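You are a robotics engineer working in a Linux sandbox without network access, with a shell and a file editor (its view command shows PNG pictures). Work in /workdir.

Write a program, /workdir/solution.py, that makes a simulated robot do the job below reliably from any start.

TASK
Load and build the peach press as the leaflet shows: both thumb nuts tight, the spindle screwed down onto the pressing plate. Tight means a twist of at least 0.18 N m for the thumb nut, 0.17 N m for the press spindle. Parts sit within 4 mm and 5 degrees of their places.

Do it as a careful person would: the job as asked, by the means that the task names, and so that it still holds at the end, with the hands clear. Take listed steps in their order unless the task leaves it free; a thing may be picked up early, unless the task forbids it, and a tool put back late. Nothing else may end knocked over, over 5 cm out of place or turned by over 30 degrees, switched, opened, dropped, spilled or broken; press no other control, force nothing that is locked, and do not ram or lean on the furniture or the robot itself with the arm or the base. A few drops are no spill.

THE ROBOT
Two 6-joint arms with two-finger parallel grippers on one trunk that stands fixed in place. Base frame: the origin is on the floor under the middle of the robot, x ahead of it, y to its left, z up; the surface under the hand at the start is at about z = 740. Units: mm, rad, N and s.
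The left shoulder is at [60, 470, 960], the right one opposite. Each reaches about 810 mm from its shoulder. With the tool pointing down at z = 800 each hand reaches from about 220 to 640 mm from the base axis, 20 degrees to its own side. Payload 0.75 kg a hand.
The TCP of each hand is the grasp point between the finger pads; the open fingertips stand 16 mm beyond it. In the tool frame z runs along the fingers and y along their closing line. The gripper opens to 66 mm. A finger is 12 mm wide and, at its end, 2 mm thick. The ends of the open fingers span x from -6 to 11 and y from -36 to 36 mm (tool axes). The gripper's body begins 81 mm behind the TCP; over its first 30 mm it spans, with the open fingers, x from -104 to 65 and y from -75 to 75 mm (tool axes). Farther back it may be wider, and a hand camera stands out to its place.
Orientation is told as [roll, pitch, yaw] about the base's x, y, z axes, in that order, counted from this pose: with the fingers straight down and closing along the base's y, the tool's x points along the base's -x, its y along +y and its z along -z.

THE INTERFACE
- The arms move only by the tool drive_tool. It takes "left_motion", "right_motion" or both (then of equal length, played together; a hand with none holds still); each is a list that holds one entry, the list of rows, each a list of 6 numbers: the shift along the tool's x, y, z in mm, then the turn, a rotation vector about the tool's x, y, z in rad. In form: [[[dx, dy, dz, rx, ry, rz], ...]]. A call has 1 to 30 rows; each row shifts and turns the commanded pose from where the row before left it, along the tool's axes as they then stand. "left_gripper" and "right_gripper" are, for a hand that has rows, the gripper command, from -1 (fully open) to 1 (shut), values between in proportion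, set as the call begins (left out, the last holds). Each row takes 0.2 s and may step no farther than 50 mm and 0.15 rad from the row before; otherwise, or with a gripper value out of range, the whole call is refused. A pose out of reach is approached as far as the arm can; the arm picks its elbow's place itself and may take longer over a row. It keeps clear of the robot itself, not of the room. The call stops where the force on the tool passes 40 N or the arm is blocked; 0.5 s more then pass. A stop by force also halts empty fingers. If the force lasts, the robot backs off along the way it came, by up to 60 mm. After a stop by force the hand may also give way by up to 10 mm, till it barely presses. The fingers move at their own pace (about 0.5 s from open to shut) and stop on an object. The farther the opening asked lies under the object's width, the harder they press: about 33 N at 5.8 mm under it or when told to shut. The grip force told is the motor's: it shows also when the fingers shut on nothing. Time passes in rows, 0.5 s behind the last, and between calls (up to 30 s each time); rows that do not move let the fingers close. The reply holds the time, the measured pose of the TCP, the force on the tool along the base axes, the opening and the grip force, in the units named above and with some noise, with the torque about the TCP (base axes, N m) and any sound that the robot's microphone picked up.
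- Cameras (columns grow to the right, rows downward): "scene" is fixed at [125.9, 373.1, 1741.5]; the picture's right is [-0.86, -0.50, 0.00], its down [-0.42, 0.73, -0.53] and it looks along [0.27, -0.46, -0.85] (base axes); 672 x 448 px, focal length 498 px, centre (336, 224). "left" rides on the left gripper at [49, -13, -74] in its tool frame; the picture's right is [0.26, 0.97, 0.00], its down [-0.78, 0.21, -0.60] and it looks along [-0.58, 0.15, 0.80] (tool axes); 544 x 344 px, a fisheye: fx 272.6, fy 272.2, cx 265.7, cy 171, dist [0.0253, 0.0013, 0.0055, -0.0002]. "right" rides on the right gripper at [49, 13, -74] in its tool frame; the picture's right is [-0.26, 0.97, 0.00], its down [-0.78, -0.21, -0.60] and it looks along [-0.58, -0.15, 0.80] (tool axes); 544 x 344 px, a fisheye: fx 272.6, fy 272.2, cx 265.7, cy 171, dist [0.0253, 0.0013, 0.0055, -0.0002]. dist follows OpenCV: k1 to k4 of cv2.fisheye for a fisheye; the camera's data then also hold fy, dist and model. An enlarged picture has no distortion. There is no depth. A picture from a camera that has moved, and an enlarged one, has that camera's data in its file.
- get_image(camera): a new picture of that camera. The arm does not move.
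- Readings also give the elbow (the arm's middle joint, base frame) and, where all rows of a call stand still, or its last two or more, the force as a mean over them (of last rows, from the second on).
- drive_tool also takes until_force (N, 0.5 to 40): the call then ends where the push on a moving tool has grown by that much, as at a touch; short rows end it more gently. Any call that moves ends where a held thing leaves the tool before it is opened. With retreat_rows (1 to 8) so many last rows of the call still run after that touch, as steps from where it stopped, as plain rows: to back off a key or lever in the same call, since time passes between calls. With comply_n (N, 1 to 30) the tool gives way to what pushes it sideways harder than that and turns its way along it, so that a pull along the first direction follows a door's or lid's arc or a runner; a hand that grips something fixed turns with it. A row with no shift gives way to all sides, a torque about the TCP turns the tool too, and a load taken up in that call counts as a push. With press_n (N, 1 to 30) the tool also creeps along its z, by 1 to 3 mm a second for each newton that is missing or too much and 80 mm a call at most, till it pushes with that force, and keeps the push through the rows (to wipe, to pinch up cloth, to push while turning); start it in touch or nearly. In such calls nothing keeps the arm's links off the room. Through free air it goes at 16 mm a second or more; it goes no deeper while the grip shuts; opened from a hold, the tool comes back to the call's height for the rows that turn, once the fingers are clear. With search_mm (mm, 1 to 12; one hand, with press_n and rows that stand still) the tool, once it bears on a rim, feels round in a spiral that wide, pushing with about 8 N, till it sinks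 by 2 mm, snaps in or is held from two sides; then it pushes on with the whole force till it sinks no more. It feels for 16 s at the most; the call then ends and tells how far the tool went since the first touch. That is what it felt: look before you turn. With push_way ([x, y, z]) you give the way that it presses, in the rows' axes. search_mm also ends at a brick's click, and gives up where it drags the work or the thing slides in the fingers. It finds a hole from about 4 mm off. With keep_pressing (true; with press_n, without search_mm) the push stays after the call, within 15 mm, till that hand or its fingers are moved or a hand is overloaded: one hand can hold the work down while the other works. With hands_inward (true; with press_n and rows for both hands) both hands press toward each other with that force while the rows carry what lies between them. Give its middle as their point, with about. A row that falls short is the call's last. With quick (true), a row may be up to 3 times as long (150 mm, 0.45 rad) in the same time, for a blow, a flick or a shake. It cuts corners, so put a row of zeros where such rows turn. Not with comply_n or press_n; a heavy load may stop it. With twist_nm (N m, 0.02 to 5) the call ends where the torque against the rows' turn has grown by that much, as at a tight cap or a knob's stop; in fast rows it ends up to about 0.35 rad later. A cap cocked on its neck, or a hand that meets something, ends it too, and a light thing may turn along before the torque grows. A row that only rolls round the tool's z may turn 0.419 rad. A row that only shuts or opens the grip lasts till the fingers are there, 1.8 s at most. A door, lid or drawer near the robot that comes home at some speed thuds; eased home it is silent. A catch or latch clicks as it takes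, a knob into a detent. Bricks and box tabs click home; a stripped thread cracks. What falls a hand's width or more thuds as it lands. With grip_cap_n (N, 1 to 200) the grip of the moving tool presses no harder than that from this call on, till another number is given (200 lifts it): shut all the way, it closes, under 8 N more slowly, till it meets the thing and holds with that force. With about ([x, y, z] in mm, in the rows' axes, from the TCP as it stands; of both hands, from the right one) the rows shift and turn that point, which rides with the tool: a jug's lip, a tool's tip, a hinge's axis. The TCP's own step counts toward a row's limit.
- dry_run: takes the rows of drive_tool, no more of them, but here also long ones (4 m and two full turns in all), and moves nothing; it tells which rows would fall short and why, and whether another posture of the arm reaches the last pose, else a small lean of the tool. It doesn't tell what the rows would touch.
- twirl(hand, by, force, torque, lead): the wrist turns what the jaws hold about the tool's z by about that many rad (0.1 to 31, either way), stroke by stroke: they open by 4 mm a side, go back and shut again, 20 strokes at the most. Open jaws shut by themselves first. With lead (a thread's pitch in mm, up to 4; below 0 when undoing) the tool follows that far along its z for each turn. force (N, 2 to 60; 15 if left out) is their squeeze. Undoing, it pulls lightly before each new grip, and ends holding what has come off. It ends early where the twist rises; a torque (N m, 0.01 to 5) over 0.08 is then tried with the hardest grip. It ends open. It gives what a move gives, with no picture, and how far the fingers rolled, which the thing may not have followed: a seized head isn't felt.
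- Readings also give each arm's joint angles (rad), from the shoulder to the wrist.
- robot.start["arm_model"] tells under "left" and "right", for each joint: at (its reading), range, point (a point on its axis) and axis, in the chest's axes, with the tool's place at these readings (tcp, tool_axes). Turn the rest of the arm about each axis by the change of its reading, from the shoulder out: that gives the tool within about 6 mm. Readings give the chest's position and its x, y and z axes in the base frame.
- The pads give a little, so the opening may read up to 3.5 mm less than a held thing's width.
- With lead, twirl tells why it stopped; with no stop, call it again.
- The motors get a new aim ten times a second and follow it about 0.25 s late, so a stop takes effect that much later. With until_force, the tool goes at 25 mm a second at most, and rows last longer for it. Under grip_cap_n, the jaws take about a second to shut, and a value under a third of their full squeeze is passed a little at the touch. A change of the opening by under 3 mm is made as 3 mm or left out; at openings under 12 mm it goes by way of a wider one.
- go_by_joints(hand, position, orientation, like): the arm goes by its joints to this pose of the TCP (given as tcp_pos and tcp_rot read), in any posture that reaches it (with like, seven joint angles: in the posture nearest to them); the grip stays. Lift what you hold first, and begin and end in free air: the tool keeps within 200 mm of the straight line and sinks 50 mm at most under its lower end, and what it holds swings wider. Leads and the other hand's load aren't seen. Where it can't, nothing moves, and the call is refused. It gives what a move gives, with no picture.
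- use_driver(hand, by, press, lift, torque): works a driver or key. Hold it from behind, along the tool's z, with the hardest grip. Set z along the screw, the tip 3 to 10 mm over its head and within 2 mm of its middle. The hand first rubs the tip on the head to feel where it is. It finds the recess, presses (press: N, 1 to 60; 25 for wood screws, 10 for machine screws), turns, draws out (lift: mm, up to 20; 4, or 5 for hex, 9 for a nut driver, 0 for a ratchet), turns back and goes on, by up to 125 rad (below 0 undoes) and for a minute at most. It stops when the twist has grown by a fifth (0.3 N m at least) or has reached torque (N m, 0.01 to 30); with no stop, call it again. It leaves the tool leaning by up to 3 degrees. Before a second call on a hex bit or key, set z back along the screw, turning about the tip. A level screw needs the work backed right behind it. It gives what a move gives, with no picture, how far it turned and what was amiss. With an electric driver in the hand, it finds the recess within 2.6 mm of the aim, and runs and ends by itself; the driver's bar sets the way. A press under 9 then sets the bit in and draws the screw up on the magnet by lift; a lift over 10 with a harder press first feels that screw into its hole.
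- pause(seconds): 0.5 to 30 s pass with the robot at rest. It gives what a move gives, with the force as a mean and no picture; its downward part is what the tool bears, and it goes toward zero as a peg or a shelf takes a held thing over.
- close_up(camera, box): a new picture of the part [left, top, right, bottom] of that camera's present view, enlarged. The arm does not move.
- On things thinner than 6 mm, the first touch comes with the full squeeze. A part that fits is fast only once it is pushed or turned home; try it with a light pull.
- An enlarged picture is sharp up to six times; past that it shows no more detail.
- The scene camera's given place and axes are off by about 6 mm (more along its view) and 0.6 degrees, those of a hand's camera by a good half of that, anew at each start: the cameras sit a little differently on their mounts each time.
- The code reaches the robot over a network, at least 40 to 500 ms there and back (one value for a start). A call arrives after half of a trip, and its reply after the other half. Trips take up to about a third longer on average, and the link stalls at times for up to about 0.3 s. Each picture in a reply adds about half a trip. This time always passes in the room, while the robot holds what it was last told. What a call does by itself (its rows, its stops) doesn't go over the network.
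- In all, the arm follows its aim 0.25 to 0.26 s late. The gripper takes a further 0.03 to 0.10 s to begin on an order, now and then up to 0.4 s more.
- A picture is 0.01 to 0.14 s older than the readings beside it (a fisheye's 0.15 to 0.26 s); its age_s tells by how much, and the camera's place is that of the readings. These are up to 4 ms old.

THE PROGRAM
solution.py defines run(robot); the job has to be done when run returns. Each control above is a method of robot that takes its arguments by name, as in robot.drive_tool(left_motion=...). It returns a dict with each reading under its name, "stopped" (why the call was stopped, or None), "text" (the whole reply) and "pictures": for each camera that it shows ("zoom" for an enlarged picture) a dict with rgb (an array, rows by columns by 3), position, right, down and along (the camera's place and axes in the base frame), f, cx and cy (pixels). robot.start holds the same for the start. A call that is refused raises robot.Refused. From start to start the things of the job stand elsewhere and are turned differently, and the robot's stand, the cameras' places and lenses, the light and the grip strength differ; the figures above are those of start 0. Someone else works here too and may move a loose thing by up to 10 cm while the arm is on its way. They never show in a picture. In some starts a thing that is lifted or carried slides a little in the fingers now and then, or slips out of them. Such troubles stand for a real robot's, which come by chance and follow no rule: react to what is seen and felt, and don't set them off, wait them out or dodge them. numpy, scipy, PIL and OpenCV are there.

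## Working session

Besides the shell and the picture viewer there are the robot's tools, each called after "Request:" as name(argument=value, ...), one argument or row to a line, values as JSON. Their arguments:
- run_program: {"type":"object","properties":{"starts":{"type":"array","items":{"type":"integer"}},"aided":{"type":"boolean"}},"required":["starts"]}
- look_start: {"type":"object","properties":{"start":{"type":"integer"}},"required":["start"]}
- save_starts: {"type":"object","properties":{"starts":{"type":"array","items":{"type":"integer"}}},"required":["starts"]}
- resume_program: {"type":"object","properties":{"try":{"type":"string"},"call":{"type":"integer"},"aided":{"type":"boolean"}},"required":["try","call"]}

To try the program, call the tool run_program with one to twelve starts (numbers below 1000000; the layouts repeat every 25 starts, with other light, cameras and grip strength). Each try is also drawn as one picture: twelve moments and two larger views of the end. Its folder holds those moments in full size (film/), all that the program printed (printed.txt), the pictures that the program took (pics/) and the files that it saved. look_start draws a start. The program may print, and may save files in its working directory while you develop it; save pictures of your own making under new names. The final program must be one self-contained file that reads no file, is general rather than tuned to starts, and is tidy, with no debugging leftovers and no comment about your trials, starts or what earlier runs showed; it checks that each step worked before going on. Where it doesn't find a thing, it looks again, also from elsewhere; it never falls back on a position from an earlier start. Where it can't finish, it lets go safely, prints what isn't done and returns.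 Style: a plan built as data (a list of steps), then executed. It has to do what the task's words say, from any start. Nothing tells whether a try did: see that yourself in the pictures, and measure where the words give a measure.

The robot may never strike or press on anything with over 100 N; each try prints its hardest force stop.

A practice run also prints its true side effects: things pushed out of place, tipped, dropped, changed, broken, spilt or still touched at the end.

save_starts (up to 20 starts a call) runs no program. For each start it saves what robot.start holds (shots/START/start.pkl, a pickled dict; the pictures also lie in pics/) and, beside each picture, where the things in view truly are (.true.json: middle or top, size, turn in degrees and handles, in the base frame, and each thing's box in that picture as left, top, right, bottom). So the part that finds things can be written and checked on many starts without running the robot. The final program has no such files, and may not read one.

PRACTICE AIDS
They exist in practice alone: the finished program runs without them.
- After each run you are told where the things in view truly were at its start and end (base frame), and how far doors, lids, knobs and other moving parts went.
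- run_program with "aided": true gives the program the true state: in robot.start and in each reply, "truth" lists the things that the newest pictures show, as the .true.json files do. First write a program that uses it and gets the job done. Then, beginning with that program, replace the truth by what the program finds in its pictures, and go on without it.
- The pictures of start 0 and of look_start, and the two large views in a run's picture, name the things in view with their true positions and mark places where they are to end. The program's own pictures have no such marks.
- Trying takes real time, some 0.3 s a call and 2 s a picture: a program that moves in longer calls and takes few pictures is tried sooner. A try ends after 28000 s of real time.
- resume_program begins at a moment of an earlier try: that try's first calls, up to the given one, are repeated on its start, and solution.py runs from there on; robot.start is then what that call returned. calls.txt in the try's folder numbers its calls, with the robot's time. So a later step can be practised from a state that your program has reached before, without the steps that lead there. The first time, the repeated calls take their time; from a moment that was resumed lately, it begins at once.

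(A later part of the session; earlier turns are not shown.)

```bash
cd /workdir && ls && wc -l src/*.py
```

```text
exp
pics
runs
shots
solution.py
src
start0
tmp
tools
   147 src/a_geometry.py
    62 src/b_parts.py
   257 src/b_shapes.py
    14 src/c_colours.py
   323 src/c_vision.py
   199 src/d_arm.py
   169 src/e_room.py
   278 src/f_finding.py
   129 src/g_grips.py
   712 src/h_builder.py
   297 src/i_job.py
  2587 total
```

```bash
cd /workdir && cat src/d_arm.py
```

```text
# ---------------------------------------------------------------- the arms

OPEN = 66.0
FRICTION_BAND = np.array([0.15, 1.1, 0.35, 0.2, 0.2, 0.28]) * DEG
FINE_JOINTS = np.array([[0, 0, 0, 1, 1, 1], [1, 0, 0, 1, 1, 1], [0, 0, 1, 1, 1, 1], [1, 0, 1, 1, 1, 1],
                        [1, 1, 1, 1, 1, 1]])
ERROR_SIZES = np.array([np.array([1.2, 0.4, 0.4, 3.0, 1.6, 2.0]) * DEG,
                        [5.0, 2.0, 1.0, 0.4 * DEG, 0.4 * DEG, 0.0],
                        [3.0, 3.0, 3.5, 0.25 * DEG, 0.25 * DEG, 0.25 * DEG]])


def camera_pose(picture):
    pose = shift(*picture['position'])
    axes = np.array([picture['right'], picture['down'], picture['along']], float).T
    pose[:3, :3] = Rotation.from_matrix(axes).as_matrix()
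    return pose


class Arm:
    """One arm with its gripper and camera. Joints are as read, poses are the calibrated ones."""

    def __init__(self, robot, side):
        self.robot, self.side, self.shoulder = robot, side, SHOULDERS[side]
        self.lens = robot.start['pictures'][side]
        self.root = self.given_root = shift(*self.shoulder)
        self.errors, self.offsets = np.zeros(18), np.zeros(6)
        self.read(robot.start)
        self.given_mount = invert(self.tool()) @ camera_pose(self.lens)
        self.mount, self.mount_doubt = self.given_mount, 6.0
        self.table_colour = None
        self.held, self.in_hand, self.grips = None, None, None
        self.aim = self.joints
        self.aim_known = False
        # How far the aim lies from the joints when their friction bears nothing.
        self.sag = np.array([0.0, -1.0, -0.2, 0.0, 0.0, 0.0]) * DEG

    def read(self, reply):
        tool = shift(*reply[self.side + '_tcp_pos'])
        tool[:3, :3] = Rotation.from_euler('xyz', reply[self.side + '_tcp_rot']).as_matrix()
        self.joints = arm_joints(self.given_root, tool @ DOWN)
        self.readings = reply[self.side + '_joint angles']
        self.opening = reply[self.side + '_opening']
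        self.torque = np.array(reply[self.side + '_ft_torque'])
        return reply

    def frames(self, joints):
        return arm_frames(self.root, joints + self.offsets)

    def tool(self, joints=None):
        return self.frames(self.joints if joints is None else joints)[-1]

    def given_tool(self, joints):
        """The tool's pose as the robot itself reckons it."""
        return arm_frames(self.given_root, joints)[-1]

    def solve(self, tool):
        return arm_joints(self.root, tool) - self.offsets

    def correct(self, errors):
        """Takes on errors of the joints, the shoulder and the camera's mount, in units of ERROR_SIZES."""
        joints, root, mount = np.reshape(errors, (3, 6)) * ERROR_SIZES
        self.errors, self.offsets, self.root = np.array(errors), joints, self.given_root @ pose_of(root)
        self.mount = shift(*mount[:3]) @ self.given_mount @ pose_of(np.r_[0, 0, 0, mount[3:]])

    def look(self, points=None):
        """A picture, taken at rest, that holds the points; without points, a wide one of the table below."""
        for _ in range(4):
            before = self.tool()
            self.read(self.robot.pause(seconds=0.5))
            if length(before[:3, 3] - self.tool()[:3, 3]) < 0.8:
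                break
        box = [116, 0, 416, 110] if points is None else self.box_around(points)
        return View(self.robot.close_up(camera=self.side, box=box)['pictures']['zoom'], self)

    def box_around(self, points):
        seen = carry(invert(self.tool() @ self.mount), points)
        rays = np.clip(seen[:, :2] / np.maximum(seen[:, 2:], 10), -1.1, 1.1)
        middle, half = (rays.min(0) + rays.max(0)) / 2, max(np.ptp(rays, axis=0).max() / 2, 0.17)
        ends = middle + np.array([[-half, 0], [half, 0]])
        angle = np.arctan(length(ends))[:, None]
        bent = angle * (1 + sum(k * angle ** (2 * i + 2) for i, k in enumerate(self.lens['dist'])))
        pixels = unit(ends) * bent * [self.lens['f'], self.lens['fy']] + [self.lens['cx'], self.lens['cy']]
        height, width = self.lens['rgb'].shape[:2]
        row = int(np.clip(pixels[:, 1].mean(), 20, height - 20))
        return [int(np.clip(pixels[0, 0], 0, width - 60)), row - 20, int(np.clip(pixels[1, 0], 60, width)), row + 20]

    def take_aim(self):
        """Makes the commanded pose known again. The hand has to be in free air."""
        self.aim = self.joints + self.sag
        tool = self.given_tool(self.aim)
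        angles = Rotation.from_matrix((tool @ DOWN)[:3, :3]).as_euler('xyz')
        self.read(self.robot.go_by_joints(hand=self.side, position=tool[:3, 3].tolist(),
                                          orientation=angles.tolist(), like=list(self.readings)))
        self.aim_known = True

    def steps(self, aims):
        tools = self.given_tool(aims)
        return step_of(invert(tools[:-1]) @ tools[1:])

    def short_rows(self, aims):
        """Splits the steps between aims that are longer than a row may be."""
        aims = np.vstack([self.aim, aims])
        steps = self.steps(aims)
        rolling = length(steps[:, 3:5]) < 1e-5
        sizes = np.maximum(length(steps[:, :3]) / 48, length(steps[:, 3:]) / np.where(rolling, 0.41, 0.145))
        return np.vstack([np.linspace(start, end, int(size) + 2)[1:]
                          for start, end, size in zip(aims, aims[1:], sizes)])

    def drive(self, aims, **options):
        """Commands one row for each set of joint angles; tells whether all of them ran."""
        aims = self.short_rows(aims)
        for first in range(0, len(aims), 30):
            batch = np.vstack([self.aim, aims[first:first + 30]])
            rows = np.round(self.steps(batch), 7).tolist()
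            reply = self.read(self.robot.drive_tool(**{self.side + '_motion': [rows]}, **options))
            self.aim = batch[-1]
            if reply['stopped'] or any('out of reach' in key for key in reply):
                self.aim, self.aim_known = self.joints, False
                if self.held and 'left the tool' in str(reply['stopped']):
                    raise Slipped(f'the {self.drop(fallen=True).name} slipped out of the fingers')
                return False
        return True

    def drop(self, fallen=False):
        """Stops counting the held thing as part of the hand."""
        thing, self.held = self.held, None
        thing.pose, thing.fallen = self.tool() @ self.in_hand, thing.fallen or fallen
        return thing

    def relax(self):
        """Takes the push off whatever the hand touches."""
        self.drive(np.array([(self.aim + self.joints + self.sag) / 2, self.joints + self.sag]))

    def grip(self, opening, squeeze=200.0):
        command = {self.side + '_gripper': float(np.clip(1 - 2 * opening / OPEN, -1, 1))}
        self.drive(np.array([self.aim] * (1 if squeeze > 30 else 8)), grip_cap_n=squeeze, **command)

    def roll(self, angle, feed=0.0, stride=0.4, **options):
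        """Turns the tool about its z, while it goes forward by `feed` mm."""
        share = np.linspace(0, 1, int(abs(angle) / stride) + 2)[1:]
        tools = self.given_tool(self.aim) @ shift(z=share * feed) @ turn('z', share * angle)
        return self.drive(arm_joints(self.given_root, tools), **options)

    def twist(self):
        """The torque that opposes a forward roll, with the wrist's friction in it."""
        return -self.torque @ self.tool()[:3, 2]

    def follow(self, path, pace=30.0, **options):
        """Runs through joint angles at about `pace` mm a row, leading each joint by its friction."""
        path = np.vstack([self.joints, path])
        moving = np.clip(np.diff(path, axis=0) / (0.05 * DEG), -1, 1)
        aims = np.vstack([self.aim, path[1:] + self.sag + moving * FRICTION_BAND])
        steps = self.steps(aims)
        spent = np.cumsum(np.r_[0, np.maximum(length(steps[:, :3]), 300 * length(steps[:, 3:])) + 1e-6])
        marks = np.linspace(0, spent[-1], int(spent[-1] / pace) + 2)[1:]
        rows = np.stack([np.interp(marks, spent, column) for column in aims.T], -1)
        if not self.drive(np.vstack([rows, rows[-1]]), **options):
            return False
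        sliding = (np.abs(moving[-1]) == 1) & (np.abs(path[-1] - path[len(path) * 2 // 3 - 1]) > FRICTION_BAND)
        self.sag += sliding * 0.6 * np.clip(path[-1] - self.joints, -0.7 * DEG, 0.7 * DEG)
        return True

    def straight(self, goal, pace=15.0, **options):
        """Moves the tool along a straight line."""
        step = step_of(invert(self.tool()) @ goal)
        count = int(max(length(step[:3]), 200 * length(step[3:])) / 10) + 1
        return self.follow(self.solve(between(self.tool(), goal, count)), pace, **options)

    def settle(self, goal, riding=np.eye(4), across=0.5, upright=1.0, spin=2 * DEG, tries=10):
        """Brings a frame that rides with the tool to the goal, by the lightest joints that can do it."""
        scale = np.array([across, across, upright, 1.2 * DEG, 1.2 * DEG, spin])

        def miss(joints):
            now = self.tool(joints) @ riding
            return np.concatenate([goal[:3, 3] - now[..., :3, 3], step_of(goal @ invert(now))[..., 3:]], -1) / scale

        def size(error):
            return max(length(error[:2]), abs(error[2]), length(error[3:]))

        for _ in range(tries):
            error = miss(self.joints)
            if size(error) < 1 and abs(self.aim - self.joints - self.sag)[1] < FRICTION_BAND[1] / 2:
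                return True
            slope = (error - miss(self.joints + 1e-4 * np.eye(6))).T / 1e-4
            for used in FINE_JOINTS:
                part = slope * used
                wanted = np.linalg.solve(part.T @ part + np.eye(6) / (3 * DEG) ** 2, part.T @ error)
                if size(error - part @ wanted) < 0.85:
                    break
            wanted *= min(1, 2 * DEG / np.abs(wanted).max())
            reversing = (wanted * (self.aim - self.joints - self.sag) < 0) & (np.abs(wanted) > 0.05 * DEG)
            aim = self.aim + 0.7 * wanted + reversing * np.sign(wanted) * FRICTION_BAND
            before, aim[1] = self.joints[1], self.joints[1] + wanted[1] + self.sag[1]
            pulse = aim + np.sign(wanted) * FRICTION_BAND * (np.arange(6) == 1)
            if not self.drive(np.array([(self.aim + pulse) / 2, pulse, pulse, aim] if used[1] else [aim])):
                return False
            self.sag[1] += used[1] * 0.5 * np.clip(before + wanted[1] - self.joints[1], -DEG, DEG)
        return size(miss(self.joints)) < 1
```

```bash
cd /workdir && cp -r src tmp/src_071 && cat src/e_room.py && sed -n 1,330p src/h_builder.py
```

```text
# ---------------------------------------------------------------- room to move

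# Cuts through a finger along the tool's z: (z, least x, greatest x, thickness).
FINGER = [(14.5, -3, 8, 3), (11, -4.5, 9.5, 4.5), (6, -6, 11, 6.5), (0, -8, 13, 9), (-9, -12, 16, 13),
          (-19, -16, 19, 18), (-31, -21, 22, 22), (-45, -27, 27, 27), (-60, -27, 27, 28)]


def hand_spheres(opening):
    """Spheres (x, y, z, radius) that fill the gripper, the fingertips first and with the least to spare."""
    spheres = [(x, side * (opening + thick) / 2, z, thick / 2) for z, low, high, thick in FINGER for side in (-1, 1)
               for x in (low + thick / 2, (low + high) / 2, high - thick / 2)]
    spheres += [(x, y, -83, 15) for x in (-9, 9) for y in range(-66, 67, 22)]
    spheres += [(48, y, -82, 20) for y in (-18, 0, 18)]
    spheres += [(x, y, -114, 24) for x in (-102, -84) for y in (-13, 13)]
    spheres += [(0, 0, z, 33) for z in (-140, -170, -200)] + [(-20, 0, -110, 30), (-60, 0, -114, 27)]
    spheres = np.array(spheres, float)
    spheres[:, 3] += np.interp(spheres[:, 2], [-80, -20, 5], [4, 1.5, 0])
    return spheres


TIP_SPHERES = 36
UPPER_ARM_SPHERES = np.array([(0, 0, 0, 55), (ELBOW_OFFSET, 0, 0, 50)])
FOREARM_SPHERES = np.array([(0, 0, -back, 34) for back in range(0, 241, 40)], float)


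def arm_spheres(arm, joints, hand):
    """The centres and the radii of the spheres of a hand and of its arm."""
    links = list(zip(arm.frames(joints), (UPPER_ARM_SPHERES, FOREARM_SPHERES, hand)))[::-1]
    return (np.concatenate([carry(frame, spheres[:, :3]) for frame, spheres in links], -2),
            np.concatenate([spheres[:, 3] for _, spheres in links]))


class Room:
    """The table and all that is known to stand on it."""

    def __init__(self, arms, things):
        self.arms, self.things = arms, things
        self.front, self.right = 300.0, -610.0
        self.floor = TABLE + 265

    def others(self, *left_out):
        return [thing for thing in self.things if thing.pose is not None and thing not in left_out]

    def resting_places(self, thing, low, high, raised):
        """The places in a rectangle where a thing could lie: on the table beside the others, or on top of them."""
        places, others = patch(thing.shape, low, high, TABLE), self.others(thing)
        margin = 0.3 * min(thing.shape.radius, 30)
        if raised:
            levels = spots([0], [0], 0) + np.arange(150, 0, -4)[:, None] * [0, 0, 1]
            borne = gap_to(others, places[:, None] + levels, margin) < margin
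            return (places + levels[borne.argmax(1)] - [0, 0, margin - 2])[borne.any(1)]
        parts = [other for other in others if thing.shape in GRIPS and other.shape not in TRAYS]
        parts += [Thing('', BEHIND_LEAFLET, other.pose) for other in others if other.shape is LEAFLET]
        return places[gap_to(parts, places + [0, 0, 8], margin) > margin]

    def bears(self, thing, pose):
        """Whether a thing in a pose touches the table or another thing."""
        points = carry(pose, thing.shape.creases[:, 0])
        return min(points[:, 2].min() - TABLE, gap_to(self.others(thing), points, 6).min()) < 6

    def bed(self, thing):
        """Slides a thing along the line of sight onto what bears it, as one picture tells distance poorly."""
        shape, others = thing.shape, self.others(thing)
        rest = min(thing.rests, key=lambda pose: (round(abs(lean(pose) - lean(thing.pose)) / 0.4), pose[2, 3]))
        if shape not in GRIPS or abs(lean(rest) - lean(thing.pose)) > 0.08 + shape.wobble:
            return
        column = shift(*thing.middle[:2], TABLE + np.arange(PEDESTAL) + 0.5)[:, :3, 3]
        ground = TABLE + sum((tray.distance(column) < 0).sum() for tray in others if tray.shape in (DISH, BOARD))
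        points = carry(thing.pose, shape.creases[::3, 0])
        if (shape.wobble < 0.02 and ground > TABLE) or all(other.distance(points).min() > 4 for other in others):
            axis, pivot = unit(np.cross([0, 0, 1], thing.pose[:3, 2])), shift(*thing.middle)
            levelled = pivot @ pose_of(np.r_[0, 0, 0, axis * (lean(rest) - lean(thing.pose))]) @ invert(pivot)
            sight = thing.middle - thing.seen_from
            height = ground + carry(rest, shape.middle[None])[0, 2] - thing.middle[2]
            if abs(height) < 25:
                thing.pose = shift(*sight * height / sight[2]) @ levelled @ thing.pose
        elif lean(rest) < 0.1:
            backs = shift(*np.outer(unit(thing.seen_from - thing.middle), np.arange(0, 6, 0.5)))
            sunk = np.min([other.distance(carry(backs, points)).min(1) for other in others], 0)
            thing.pose = backs[np.minimum(sunk, 0).argmax()] @ thing.pose

    @contextmanager
    def minding(self, arm, joints):
        """Counts an arm that stands still in a posture among the things."""
        spheres = np.column_stack(arm_spheres(arm, joints, hand_spheres(arm.opening)))
        self.things.append(Thing('arm', Shape([Balls(spheres)]), shift()))
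        try:
            yield
        finally:
            self.things.pop()

    def gaps(self, arm, joints, opening=None, left_out=()):
        """How far each of an arm's spheres is from all else; with no opening given, the hand is taken as it is."""
        hand = hand_spheres(arm.opening if opening is None else opening)
        if opening is None and arm.held:
            load = carry(arm.in_hand, arm.held.shape.creases[::3, 0])
            hand, left_out = np.vstack([hand, np.c_[load, np.zeros(len(load))]]), [arm.held, *left_out]
        centres, radii = arm_spheres(arm, joints, hand)
        x, y, z = np.moveaxis(centres, -1, 0)
        trunk = corner_distance(x - 178, z - 828)
        column = corner_distance(np.hypot(x - arm.shoulder[0], y - arm.shoulder[1]) - 110, z - 900)
        things = gap_to(self.others(*left_out), centres, radii + 30)
        least = np.minimum.reduce([z - self.floor, y - self.right + 20, trunk, column, things])
        return np.minimum(least - radii, 30.0)

    def clearance(self, arm, joints, opening=None, left_out=()):
        return self.gaps(arm, joints, opening, left_out).min(-1)

    def way_up(self, arm, joints, extra):
        """The postures straight up from one, to `extra` mm over where the hand is in the open, if the arm can."""
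        path = arm.solve(shift(z=np.arange(0, 241, 10)) @ arm.tool(joints))
        gaps = self.clearance(arm, path)
        fine = (joint_margin(path) > -0.1) & (gaps > min(gaps[0] - 1, 5))
        fine[1:] &= np.abs(np.diff(path, axis=0)).max(1) < 0.2
        fine[0] = True
        path, gaps = path[np.minimum.accumulate(fine)], gaps[np.minimum.accumulate(fine)]
        return path[:np.argmax(np.minimum(gaps, 19)) + 1 + extra // 10]

    def arc(self, arm, start, goal):
        """A way through the joint angles, raised at the shoulder by as much as it takes to be clear."""
        share = np.linspace(0, 1, 61)[:, None]
        ends = self.clearance(arm, np.array([start, goal])) - 2
        for lift in np.array([0, 2, 4, 7, 10, 14, 20, 30, 42, 56]) * DEG:
            for wait in (0.0, 0.15, 0.25) if lift else (0.0,):
                progress = np.clip((share - wait) / (1 - 2 * wait), 0, 1)
                path = start + (goal - start) * (3 - 2 * progress) * progress ** 2
                path[:, 1:2] -= lift * np.sin(np.pi / 2 * np.minimum(4 * np.minimum(share, 1 - share), 1))
                places = arm.tool(path)[:, :3, 3]
                needed = np.minimum(ends[0] + 0.1 * length(places - places[0]),
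                                    ends[1] + 0.1 * length(places - places[-1]))
                if path[:, 1].min() > JOINT_LOW[1] and (self.clearance(arm, path) >= np.minimum(needed, 22)).all():
                    return path[1:]
        return None

    def way(self, arm, goal, headroom):
        """The three legs of a way to a posture: straight up into the open, across, and straight down."""
        first = [int(np.clip(TABLE + 60 + headroom - arm.tool(end)[2, 3], 0, headroom)) for end in (arm.joints, goal)]
        for extra_up, extra_down in (first, (0, 0), (30, 30), (0, 80), (80, 0), (80, 80), (160, 160)):
            up, down = self.way_up(arm, arm.joints, extra_up), self.way_up(arm, goal, extra_down)[::-1]
            across = self.arc(arm, up[-1], down[0])
            if across is not None:
                return up[1:], across, down[1:]
        return None

    def travel(self, arm, goal, must=True):
        """Takes the arm to a posture, a load on a low way; after a stop it goes on higher and more slowly."""
        for headroom, pace in ((0, 30) if arm.held else (40, 42), (80, 18), (240, 12)):
            legs = self.way(arm, goal, headroom)
            if legs is None:
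                break
            if not arm.aim_known:
                arm.take_aim()
            if all(arm.follow(leg, min(pace, limit)) for leg, limit in zip(legs, (15, pace, 12)) if len(leg)):
                return True
            print(f'The {arm.side} arm was stopped on its way.')
        if must:
            raise Trouble(f'the {arm.side} arm has no clear way')
        return False

    def park(self, arm):
        posture = arm.solve(shift(*arm.shoulder + [320, 0, 125]) @ DOWN)
        if np.abs(arm.joints - posture).max() > 0.1:
            self.travel(arm, posture)

    def make_way(self, arm):
        for other in self.arms:
            if other is not arm:
                self.park(other)

# ---------------------------------------------------------------- handling the parts

HOVER = 22.0
GRAZE = 1.5
EMPTY = 0.5     # fingers that shut farther than this hold nothing
SPARE = 0.09    # of each joint's range, for a thing that lies in the fingers otherwise than planned


@dataclass
class Thread:
    pitch: float
    grasp: float    # the height of the grasp point over the foot of the turned thing
    home: float     # the height of that foot over the table when it has run down
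    twist: float    # the torque that counts as tight


@dataclass
class Seat:
    """Where a part belongs on the press base."""
    thing: Thing
    z: float
    x: float = 0.0
    guides: tuple = ()      # the seated parts with which it has to be lined up on its way down
    entry: float = 0.0      # how far above the seat the part can first touch something
    loose: bool = False     # its guides have play, and are drawn to the middle with it
    leeway: float = 2.2     # how far aside it may seem to be; more where its place centres it
    surround: float = 75.0  # how far around it the press has to be looked at, to be seen past the held part
    peg: Shape = None       # what the part goes onto, if that has to be measured by itself
    holes: tuple = (0.0,)   # where along the part such pegs go through it
    thread: Thread = None
    match: float = 0.5      # how clearly it has to be seen in the fingers


class Hands:
    """Picks things up and puts them down."""

    def __init__(self, arms, room, scout):
        self.arms, self.room, self.scout = arms, room, scout
        self.taken_from = None

    def costs(self, thing, pose, grips, opening, rise, **limits):
        """The cost of working at a thing in a pose, by arm, turn of the thing and grip."""
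        tools = pose @ likenesses(thing.shape)[:, None] @ grips.tools
        return np.array([work_costs(self.room, arm, [thing], tools, opening, rise, **limits) for arm in self.arms])

    def pick_costs(self, thing, grips=None):
        grips = grips or GRIPS[thing.shape]
        return self.costs(thing, thing.pose, grips, grips.opening, 25, graze=GRAZE) + grips.costs

    def put_costs(self, thing, goal, entry, spare=SPARE):
        grips = GRIPS[thing.shape]
        return self.costs(thing, shift(z=grips.drop) @ goal, grips, grips.release, entry + HOVER, spare=spare).min(1)

    def recheck(self, arm, thing):
        """Looks at a thing from where the arm is and corrects its pose; tells whether it is still there."""
        view, shape, others = arm.look(extent(thing, 16)), thing.shape, self.room.others(thing)
        seen = refit(view, shape, thing.pose, doubt(shape, 3, max(shape.wobble, 0.04 * thing.fallen)),
                     doubt(shape, 9, max(shape.wobble, 0.1)), others)
        seen = right_way_round(view, shape, seen, others)
        if seen.near_merit > 0.5:
            thing.pose, thing.seen_from = seen.pose, view.eye
            self.room.bed(thing)
        return seen.near_merit > 0.5

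    def free_spots(self, thing, keep_clear, step=35, gap=28):
        """Poses in which a thing could lie on the table clear of all else, the nearest first."""
        shape = thing.shape
        rest = min(shape.rests, key=lambda pose: pose[2, 3])
        headings = np.arange(0, shape.symmetry or 2 * np.pi * (lean(rest) > 0.1) + 0.1, 30 * DEG)
        xs, ys = np.arange(self.room.front + 30, 680, step), np.arange(self.room.right + 80, 560, step)
        x, y, yaw = grid(xs, ys, headings)
        poses = shift(x, y, TABLE) @ turn('z', yaw) @ rest
        points = carry(poses, shape.creases[::len(shape.creases) // 30, 0])
        gaps = np.minimum(points[..., 0] - self.room.front, points[..., 1] - self.room.right - 40).min(1)
        for other in self.room.others(thing) + list(keep_clear):
            near = length(poses[:, :3, 3] - other.middle) < other.shape.radius + 2 * shape.radius + 40
            gaps[near] = np.minimum(gaps[near], other.distance(points[near]).min(1))
        poses = poses[gaps > gap]
        return poses[np.argsort(length(poses[:, :3, 3] - thing.middle))]

    def best_spot(self, thing, first_costs, later_costs, keep_clear):
        """The best spot to lay a thing on: a roomy one, or else a tight one that both arms can get at."""
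        spots = self.free_spots(thing, keep_clear)
        best = self.best_of(spots[::len(spots) // 250 + 1], thing, first_costs, later_costs)
        if np.isfinite(best[0]) or not np.isfinite(first_costs).any():
            return best
        spots = self.free_spots(thing, keep_clear, 18, 15)
        far = np.max([length(spots[:, :3, 3] - arm.shoulder) for arm in self.arms], 0)
        return self.best_of(spots[np.argsort(far)[:200]], thing, first_costs, later_costs)

    def best_of(self, spots, thing, first_costs, later_costs):
        """The spot to which a thing can be taken, and from which it can be taken on, at the least cost."""
        grips = GRIPS[thing.shape]
        later = later_costs + grips.costs

        def total(put, take):
            return (first_costs + put).min((-1, -2)) + (later + take).min((-1, -2))

        rough = np.full((len(spots), *first_costs.shape), np.inf)
        for side, arm in enumerate(self.arms):
            ways = np.isfinite(first_costs[side]) | np.isfinite(later[side]) & (later[side].argsort().argsort() < 24)
            if ways.any():
                turns = likenesses(thing.shape)[::1 if thing.shape.symmetry else 2, None]
                tools = spots[:, None, None] @ turns @ grips.tools[ways]
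                rough[:, side, ways] = reach_costs(arm, tools, 25).min(1)
        detours = length(spots[:, :3, 3] - thing.middle) / 250
        choices = []
        estimates = total(rough, rough) + detours
        for index in np.argsort(estimates)[:np.isfinite(estimates).sum()]:
            put = self.put_costs(thing, shift(z=grips.overhang) @ spots[index], 0)
            take = self.costs(thing, spots[index], grips, grips.opening, 25).min(1)
            choices.append((total(put, take) + detours[index], spots[index], put))
            if len(choices) >= 60 or sum(np.isfinite(choice[0]) for choice in choices) >= 8:
                break
        return min(choices, key=lambda choice: choice[0], default=(np.inf, None, None))

    def set_aside(self, thing, later_costs=None, keep_clear=()):
        """Moves a thing to a free spot on the table; tells whether it got there."""
        grips = GRIPS[thing.shape]
        if later_costs is None:
            later_costs = np.zeros((len(self.arms), len(grips.tools)))
        cost, spot, put_costs = self.best_spot(thing, self.pick_costs(thing).min(1), later_costs, keep_clear)
        if np.isfinite(cost):
            arm = self.pick(thing, put_costs)
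        else:
            choices = [grips] + [odd for shape, odd in ODD_GRIPS if shape is thing.shape and thing.fallen]
            usable = [choice for choice in choices if np.isfinite(self.pick_costs(thing, choice)).any()]
            if not usable:
                return self.uncover(thing, keep_clear)
            arm = self.pick(thing, np.zeros((len(self.arms), 1)), usable[-1])
            if arm:
                self.measure_load(arm)
                first_costs = np.array([grips.costs + (np.inf if other is arm else 0) for other in self.arms])
                _, spot, put_costs = self.best_spot(thing, first_costs, later_costs, keep_clear)
                arm = self.hand_over(arm, put_costs)
        if arm:
            self.put_down(arm, spot)
        return bool(arm)

    def meeting(self, giver, taker, later_costs):
        """The giver's posture and the taker's grip for passing the held thing in the air between the arms."""
        thing, grips = giver.held, GRIPS[giver.held.shape]
        x, y, z, *angles = grid([380, 460], [-100, 0, 100], [950, 1030], np.arange(0, 360, 30) * DEG,
                                np.array([45, 65, 85]) * DEG, np.arange(0, 360, 45) * DEG)
        tools = shift(x, y, z) @ pointing(*angles)
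        costs = reach_costs(giver, tools, 0) + (z - 950) / 200
        tools, costs = tools[costs < 2], costs[costs < 2]
        costs += 20 * (self.room.clearance(giver, giver.solve(tools)) < 25)
        best = (np.inf, None, None)
        for grip, later in zip(grips.tools, later_costs + grips.costs):
            for turned in likenesses(thing.shape) if later < best[0] else ():
                totals = later + costs + strain(taker.solve(tools @ giver.in_hand @ turned @ grip))
                tool = tools[totals.argmin()]
                if totals.min() < best[0]:
                    taking = tool @ giver.in_hand @ turned @ grip
                    with self.room.minding(giver, giver.solve(tool)):
                        gap = min(self.room.clearance(taker, work_postures(taker, taking, 0), opening, [thing]).min()
                                  for opening in (grips.width, grips.opening))
                    total = totals.min() + reach_costs(taker, taking, 0) + (15 / gap if gap > 2 else np.inf)
                    best = min(best, (total, giver.solve(tool), turned @ grip), key=lambda way: way[0])
        if best[1] is None:
            raise OutOfReach(f'the {thing.name} cannot be passed to the other hand')
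        return best[1:]

    def hand_over(self, giver, later_costs):
        """Passes the held thing to the other hand, which takes it by a grip that suits what comes later."""
        thing, side = giver.held, 1 - self.arms.index(giver)
        taker = self.arms[side]
        posture, grip = self.meeting(giver, taker, later_costs[side])
        self.room.travel(giver, posture)
        self.measure_load(giver)
        with self.room.minding(giver, giver.joints):
            self.room.travel(taker, taker.solve(thing.pose @ grip @ shift(z=-STAND_OFF)))
            taker.grip(OPEN)
            seen = fit(taker.look(extent(thing, 16)), thing.shape, thing.pose, [2.5] * 3 + [0.03] * 3,
                       self.room.things[-1:])
            thing.pose = aligned(seen.pose, thing.pose, thing.shape) if seen.near_merit > 0.45 else thing.pose
            if not self.grasp(taker, thing, GRIPS[thing.shape], thing.pose @ grip):
                self.room.park(taker)
                raise Trouble(f'the {taker.side} hand got no hold of the {thing.name}')
        self.let_go(giver, giver.grips.release)
        with self.room.minding(taker, taker.joints):
            self.room.park(giver)
        self.measure_load(taker)
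        return taker

    def put_down(self, arm, spot):
        thing, grips = arm.held, arm.grips
        goal = self.hover(arm, shift(z=grips.overhang) @ spot, 0)
        self.measure_load(arm)
        self.lower(arm, aligned(goal, thing.pose, thing.shape), 0, exact=False)
        self.let_go(arm, grips.release)
        thing.pose = shift(z=-grips.drop - grips.overhang) @ thing.pose
        if not self.recheck(arm, thing):
            thing.fallen = True
            self.scout.search(thing)

    def free(self, arm):
        """Lays what an arm holds on the nearest spot that will do, aslant if need be, and opens the hand."""
        if arm.held:
            thing, points = arm.held, arm.held.shape.creases[:, 0]
            thing.pose = arm.tool() @ arm.in_hand
            spots = np.array([*self.free_spots(thing, ())[:200:2], self.taken_from])
            for slant in np.radians([0, 20, 40, 60]):
                tilted = spots @ turn('y', slant)
                rise = carry(spots, points)[..., 2].min(1) - carry(tilted, points)[..., 2].min(1)
                tilted = shift(z=rise) @ tilted
                costs = [self.hold_costs(arm, shift(z=arm.grips.overhang) @ spot, 0).min() for spot in tilted]
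                costs[-1] += 10
                if np.isfinite(min(costs)):
                    break
            self.put_down(arm, tilted[np.argmin(costs)])
        arm.grip(OPEN)

    def uncover(self, thing, keep_clear):
        """Sets aside the neighbour that keeps the fingers from a thing."""
        neighbours = [other for other in self.room.others(thing) if other.shape in GRIPS]
        for other in sorted(neighbours, key=lambda other: other.distance(thing.middle))[:3]:
            pose, other.pose = other.pose, None
            freed = np.isfinite(self.pick_costs(thing)).any()
            other.pose = pose
            if freed and np.isfinite(self.pick_costs(other)).any() and not np.isfinite(self.pick_costs(thing)).any():
                elbow_room = Thing('', Shape([Round((70, 0), (70, 30))]), on_table(thing.pose))
                self.set_aside(other, keep_clear=[*keep_clear, elbow_room])
                return False
        return self.rake(thing)

    def rakes(self, thing):
        """The ways to drag a thing by one of its holes toward a shoulder, as (cost, arm, tool pose, pull)."""
        points = carry(thing.pose, thing.shape.creases[::4, 0])
        for arm, hole, aside, far in product(self.arms, HOLES.get(thing.shape, ()), (0, 0.4, -0.4), (75, 45)):
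            hole = carry(thing.pose, hole[None])[0]
            azimuth = heading(hole - arm.shoulder) + aside
            pulls = shift(*carry(turn('z', azimuth), spots(np.linspace(0, -far, 4), [0], 0)).T)
            tools = shift(*hole) @ pointing(azimuth, np.arange(20, 50, 7) * DEG) @ shift(-8, 0, -16)
            costs = work_costs(self.room, arm, [thing], pulls[:, None] @ tools, 0, 0).max(0)
            gaps = np.array([other.distance(carry(pulls, points)).min(1) for other in self.room.others(thing)])
            pushed = (gaps[:, 1:].min(1) < np.minimum(gaps[:, 0] - 2, 3)).sum()
            yield costs.min() + abs(aside) + 100 / far + 8 * pushed, arm, tools[costs.argmin()], pulls[-1]

    def rake(self, thing):
        """Drags a thing that can't be gripped where it lies, with the shut fingertips in one of its holes."""
        cost, arm, tool, pull = min(self.rakes(thing), key=lambda way: way[0], default=[np.inf] * 4)
        if not np.isfinite(cost):
            raise Trouble(f'the {thing.name} is out of reach')
        self.room.make_way(arm)
        self.room.travel(arm, arm.solve(tool @ shift(z=-STAND_OFF)))
        expected = thing.pose
        if self.recheck(arm, thing):
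            tool = shift(*thing.middle - carry(expected, thing.shape.middle[None])[0]) @ tool
            arm.grip(0)
            arm.straight(shift(z=10) @ tool, 8)
            arm.settle(shift(z=4) @ tool, across=1.2, upright=2, tries=6)
            sag = arm.sag.copy()
            for goal in (shift(z=-12) @ tool, shift(z=-12) @ pull @ tool, shift(z=30) @ pull @ tool):
                arm.straight(goal, 7)
                arm.sag = sag.copy()
            arm.grip(OPEN)
            thing.pose = pull @ thing.pose
        self.scout.search(thing, lost=False)
        return False

    def approach(self, thing, grips, later_costs):
        """Takes an open hand to a thing, with the arm and the grip that suit what comes later; gives these."""
        costs = self.pick_costs(thing, grips) + later_costs[:, None]
        side, turned, way = np.unravel_index(costs.argmin(), costs.shape)
        arm, grip = self.arms[side], likenesses(thing.shape)[turned] @ grips.tools[way]
        self.room.make_way(arm)
        self.room.travel(arm, arm.solve(thing.pose @ grip @ shift(z=-STAND_OFF)))
        arm.grip(OPEN)
        return arm, grip

    def nudge(self, arm, tool, way):
        """Slides a ring some way, from where the hand stands off the pose in which it pokes the ring."""
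        arm.grip(0)
        arm.straight(tool @ shift(z=-12), 8)
        arm.settle(tool @ shift(z=-7), across=0.6, upright=1.5, tries=8)
        arm.settle(tool, across=0.8, upright=0.8, tries=6)
        arm.settle(shift(*way + POKE_PLAY * unit(way)) @ tool, across=0.6, tries=6)
        self.let_go(arm, 0)

    def pick(self, thing, later_costs, grips=None):
        """Takes hold of a thing; gives the arm, or None."""
        grips = grips or GRIPS[thing.shape]
        arm, grip = self.approach(thing, grips, later_costs)
        expected = thing.pose
        if not self.recheck(arm, thing):
            self.scout.note_miss(thing)
            self.scout.search(thing)
            return None
        tool = aligned(thing.pose, expected, thing.shape) @ grip
        change = step_of(invert(expected @ grip) @ tool)
        if (length(change[:3]) > 10 or length(change[3:]) > 0.12
                or not np.isfinite(work_costs(self.room, arm, [thing], tool[None], grips.opening, 25, GRAZE)[0])):
            return None
        if not self.grasp(arm, thing, grips, tool):
            return None
        self.taken_from, lifted = thing.pose, shift(z=25) @ arm.tool()
        arm.straight(lifted, 8)
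        arm.settle(lifted, across=6, upright=6, spin=5 * DEG, tries=4)
        return arm

    def grasp(self, arm, thing, grips, tool):
        """Moves in from where the hand stands off and shuts the fingers; tells whether they hold the thing."""
        arm.grip(grips.opening)
        arm.straight(tool @ shift(z=-22), 10)
        arm.settle(tool @ shift(z=-20), across=0.8, upright=2.5, tries=5)
        arm.settle(tool @ shift(z=-9), across=1.0, upright=2.0, tries=4)
        arm.settle(tool, across=0.7, upright=0.7, tries=8)
        if length(arm.tool()[:3, 3] - tool[:3, 3]) < 2.5:
            arm.grip(0, grips.squeeze)
            if max(grips.width - 5, EMPTY) < arm.opening < grips.width + 4:
                arm.held, arm.in_hand, arm.grips = thing, invert(arm.tool()) @ thing.pose, grips
                return True
        print(f'{thing.name}: no hold, trying again')
        self.let_go(arm, grips.opening)
        return False

    def let_go(self, arm, opening):
        if arm.held:
            arm.drop()
        arm.grip(opening)
        arm.straight(arm.tool() @ shift(z=-STAND_OFF), 8)
        arm.grip(OPEN)

    def hold_costs(self, arm, goal, entry):
        """The cost of putting what the arm holds at a goal, for each of its turns."""
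        grips = arm.grips
        tools = shift(z=grips.drop) @ goal @ likenesses(arm.held.shape) @ invert(arm.in_hand)
```

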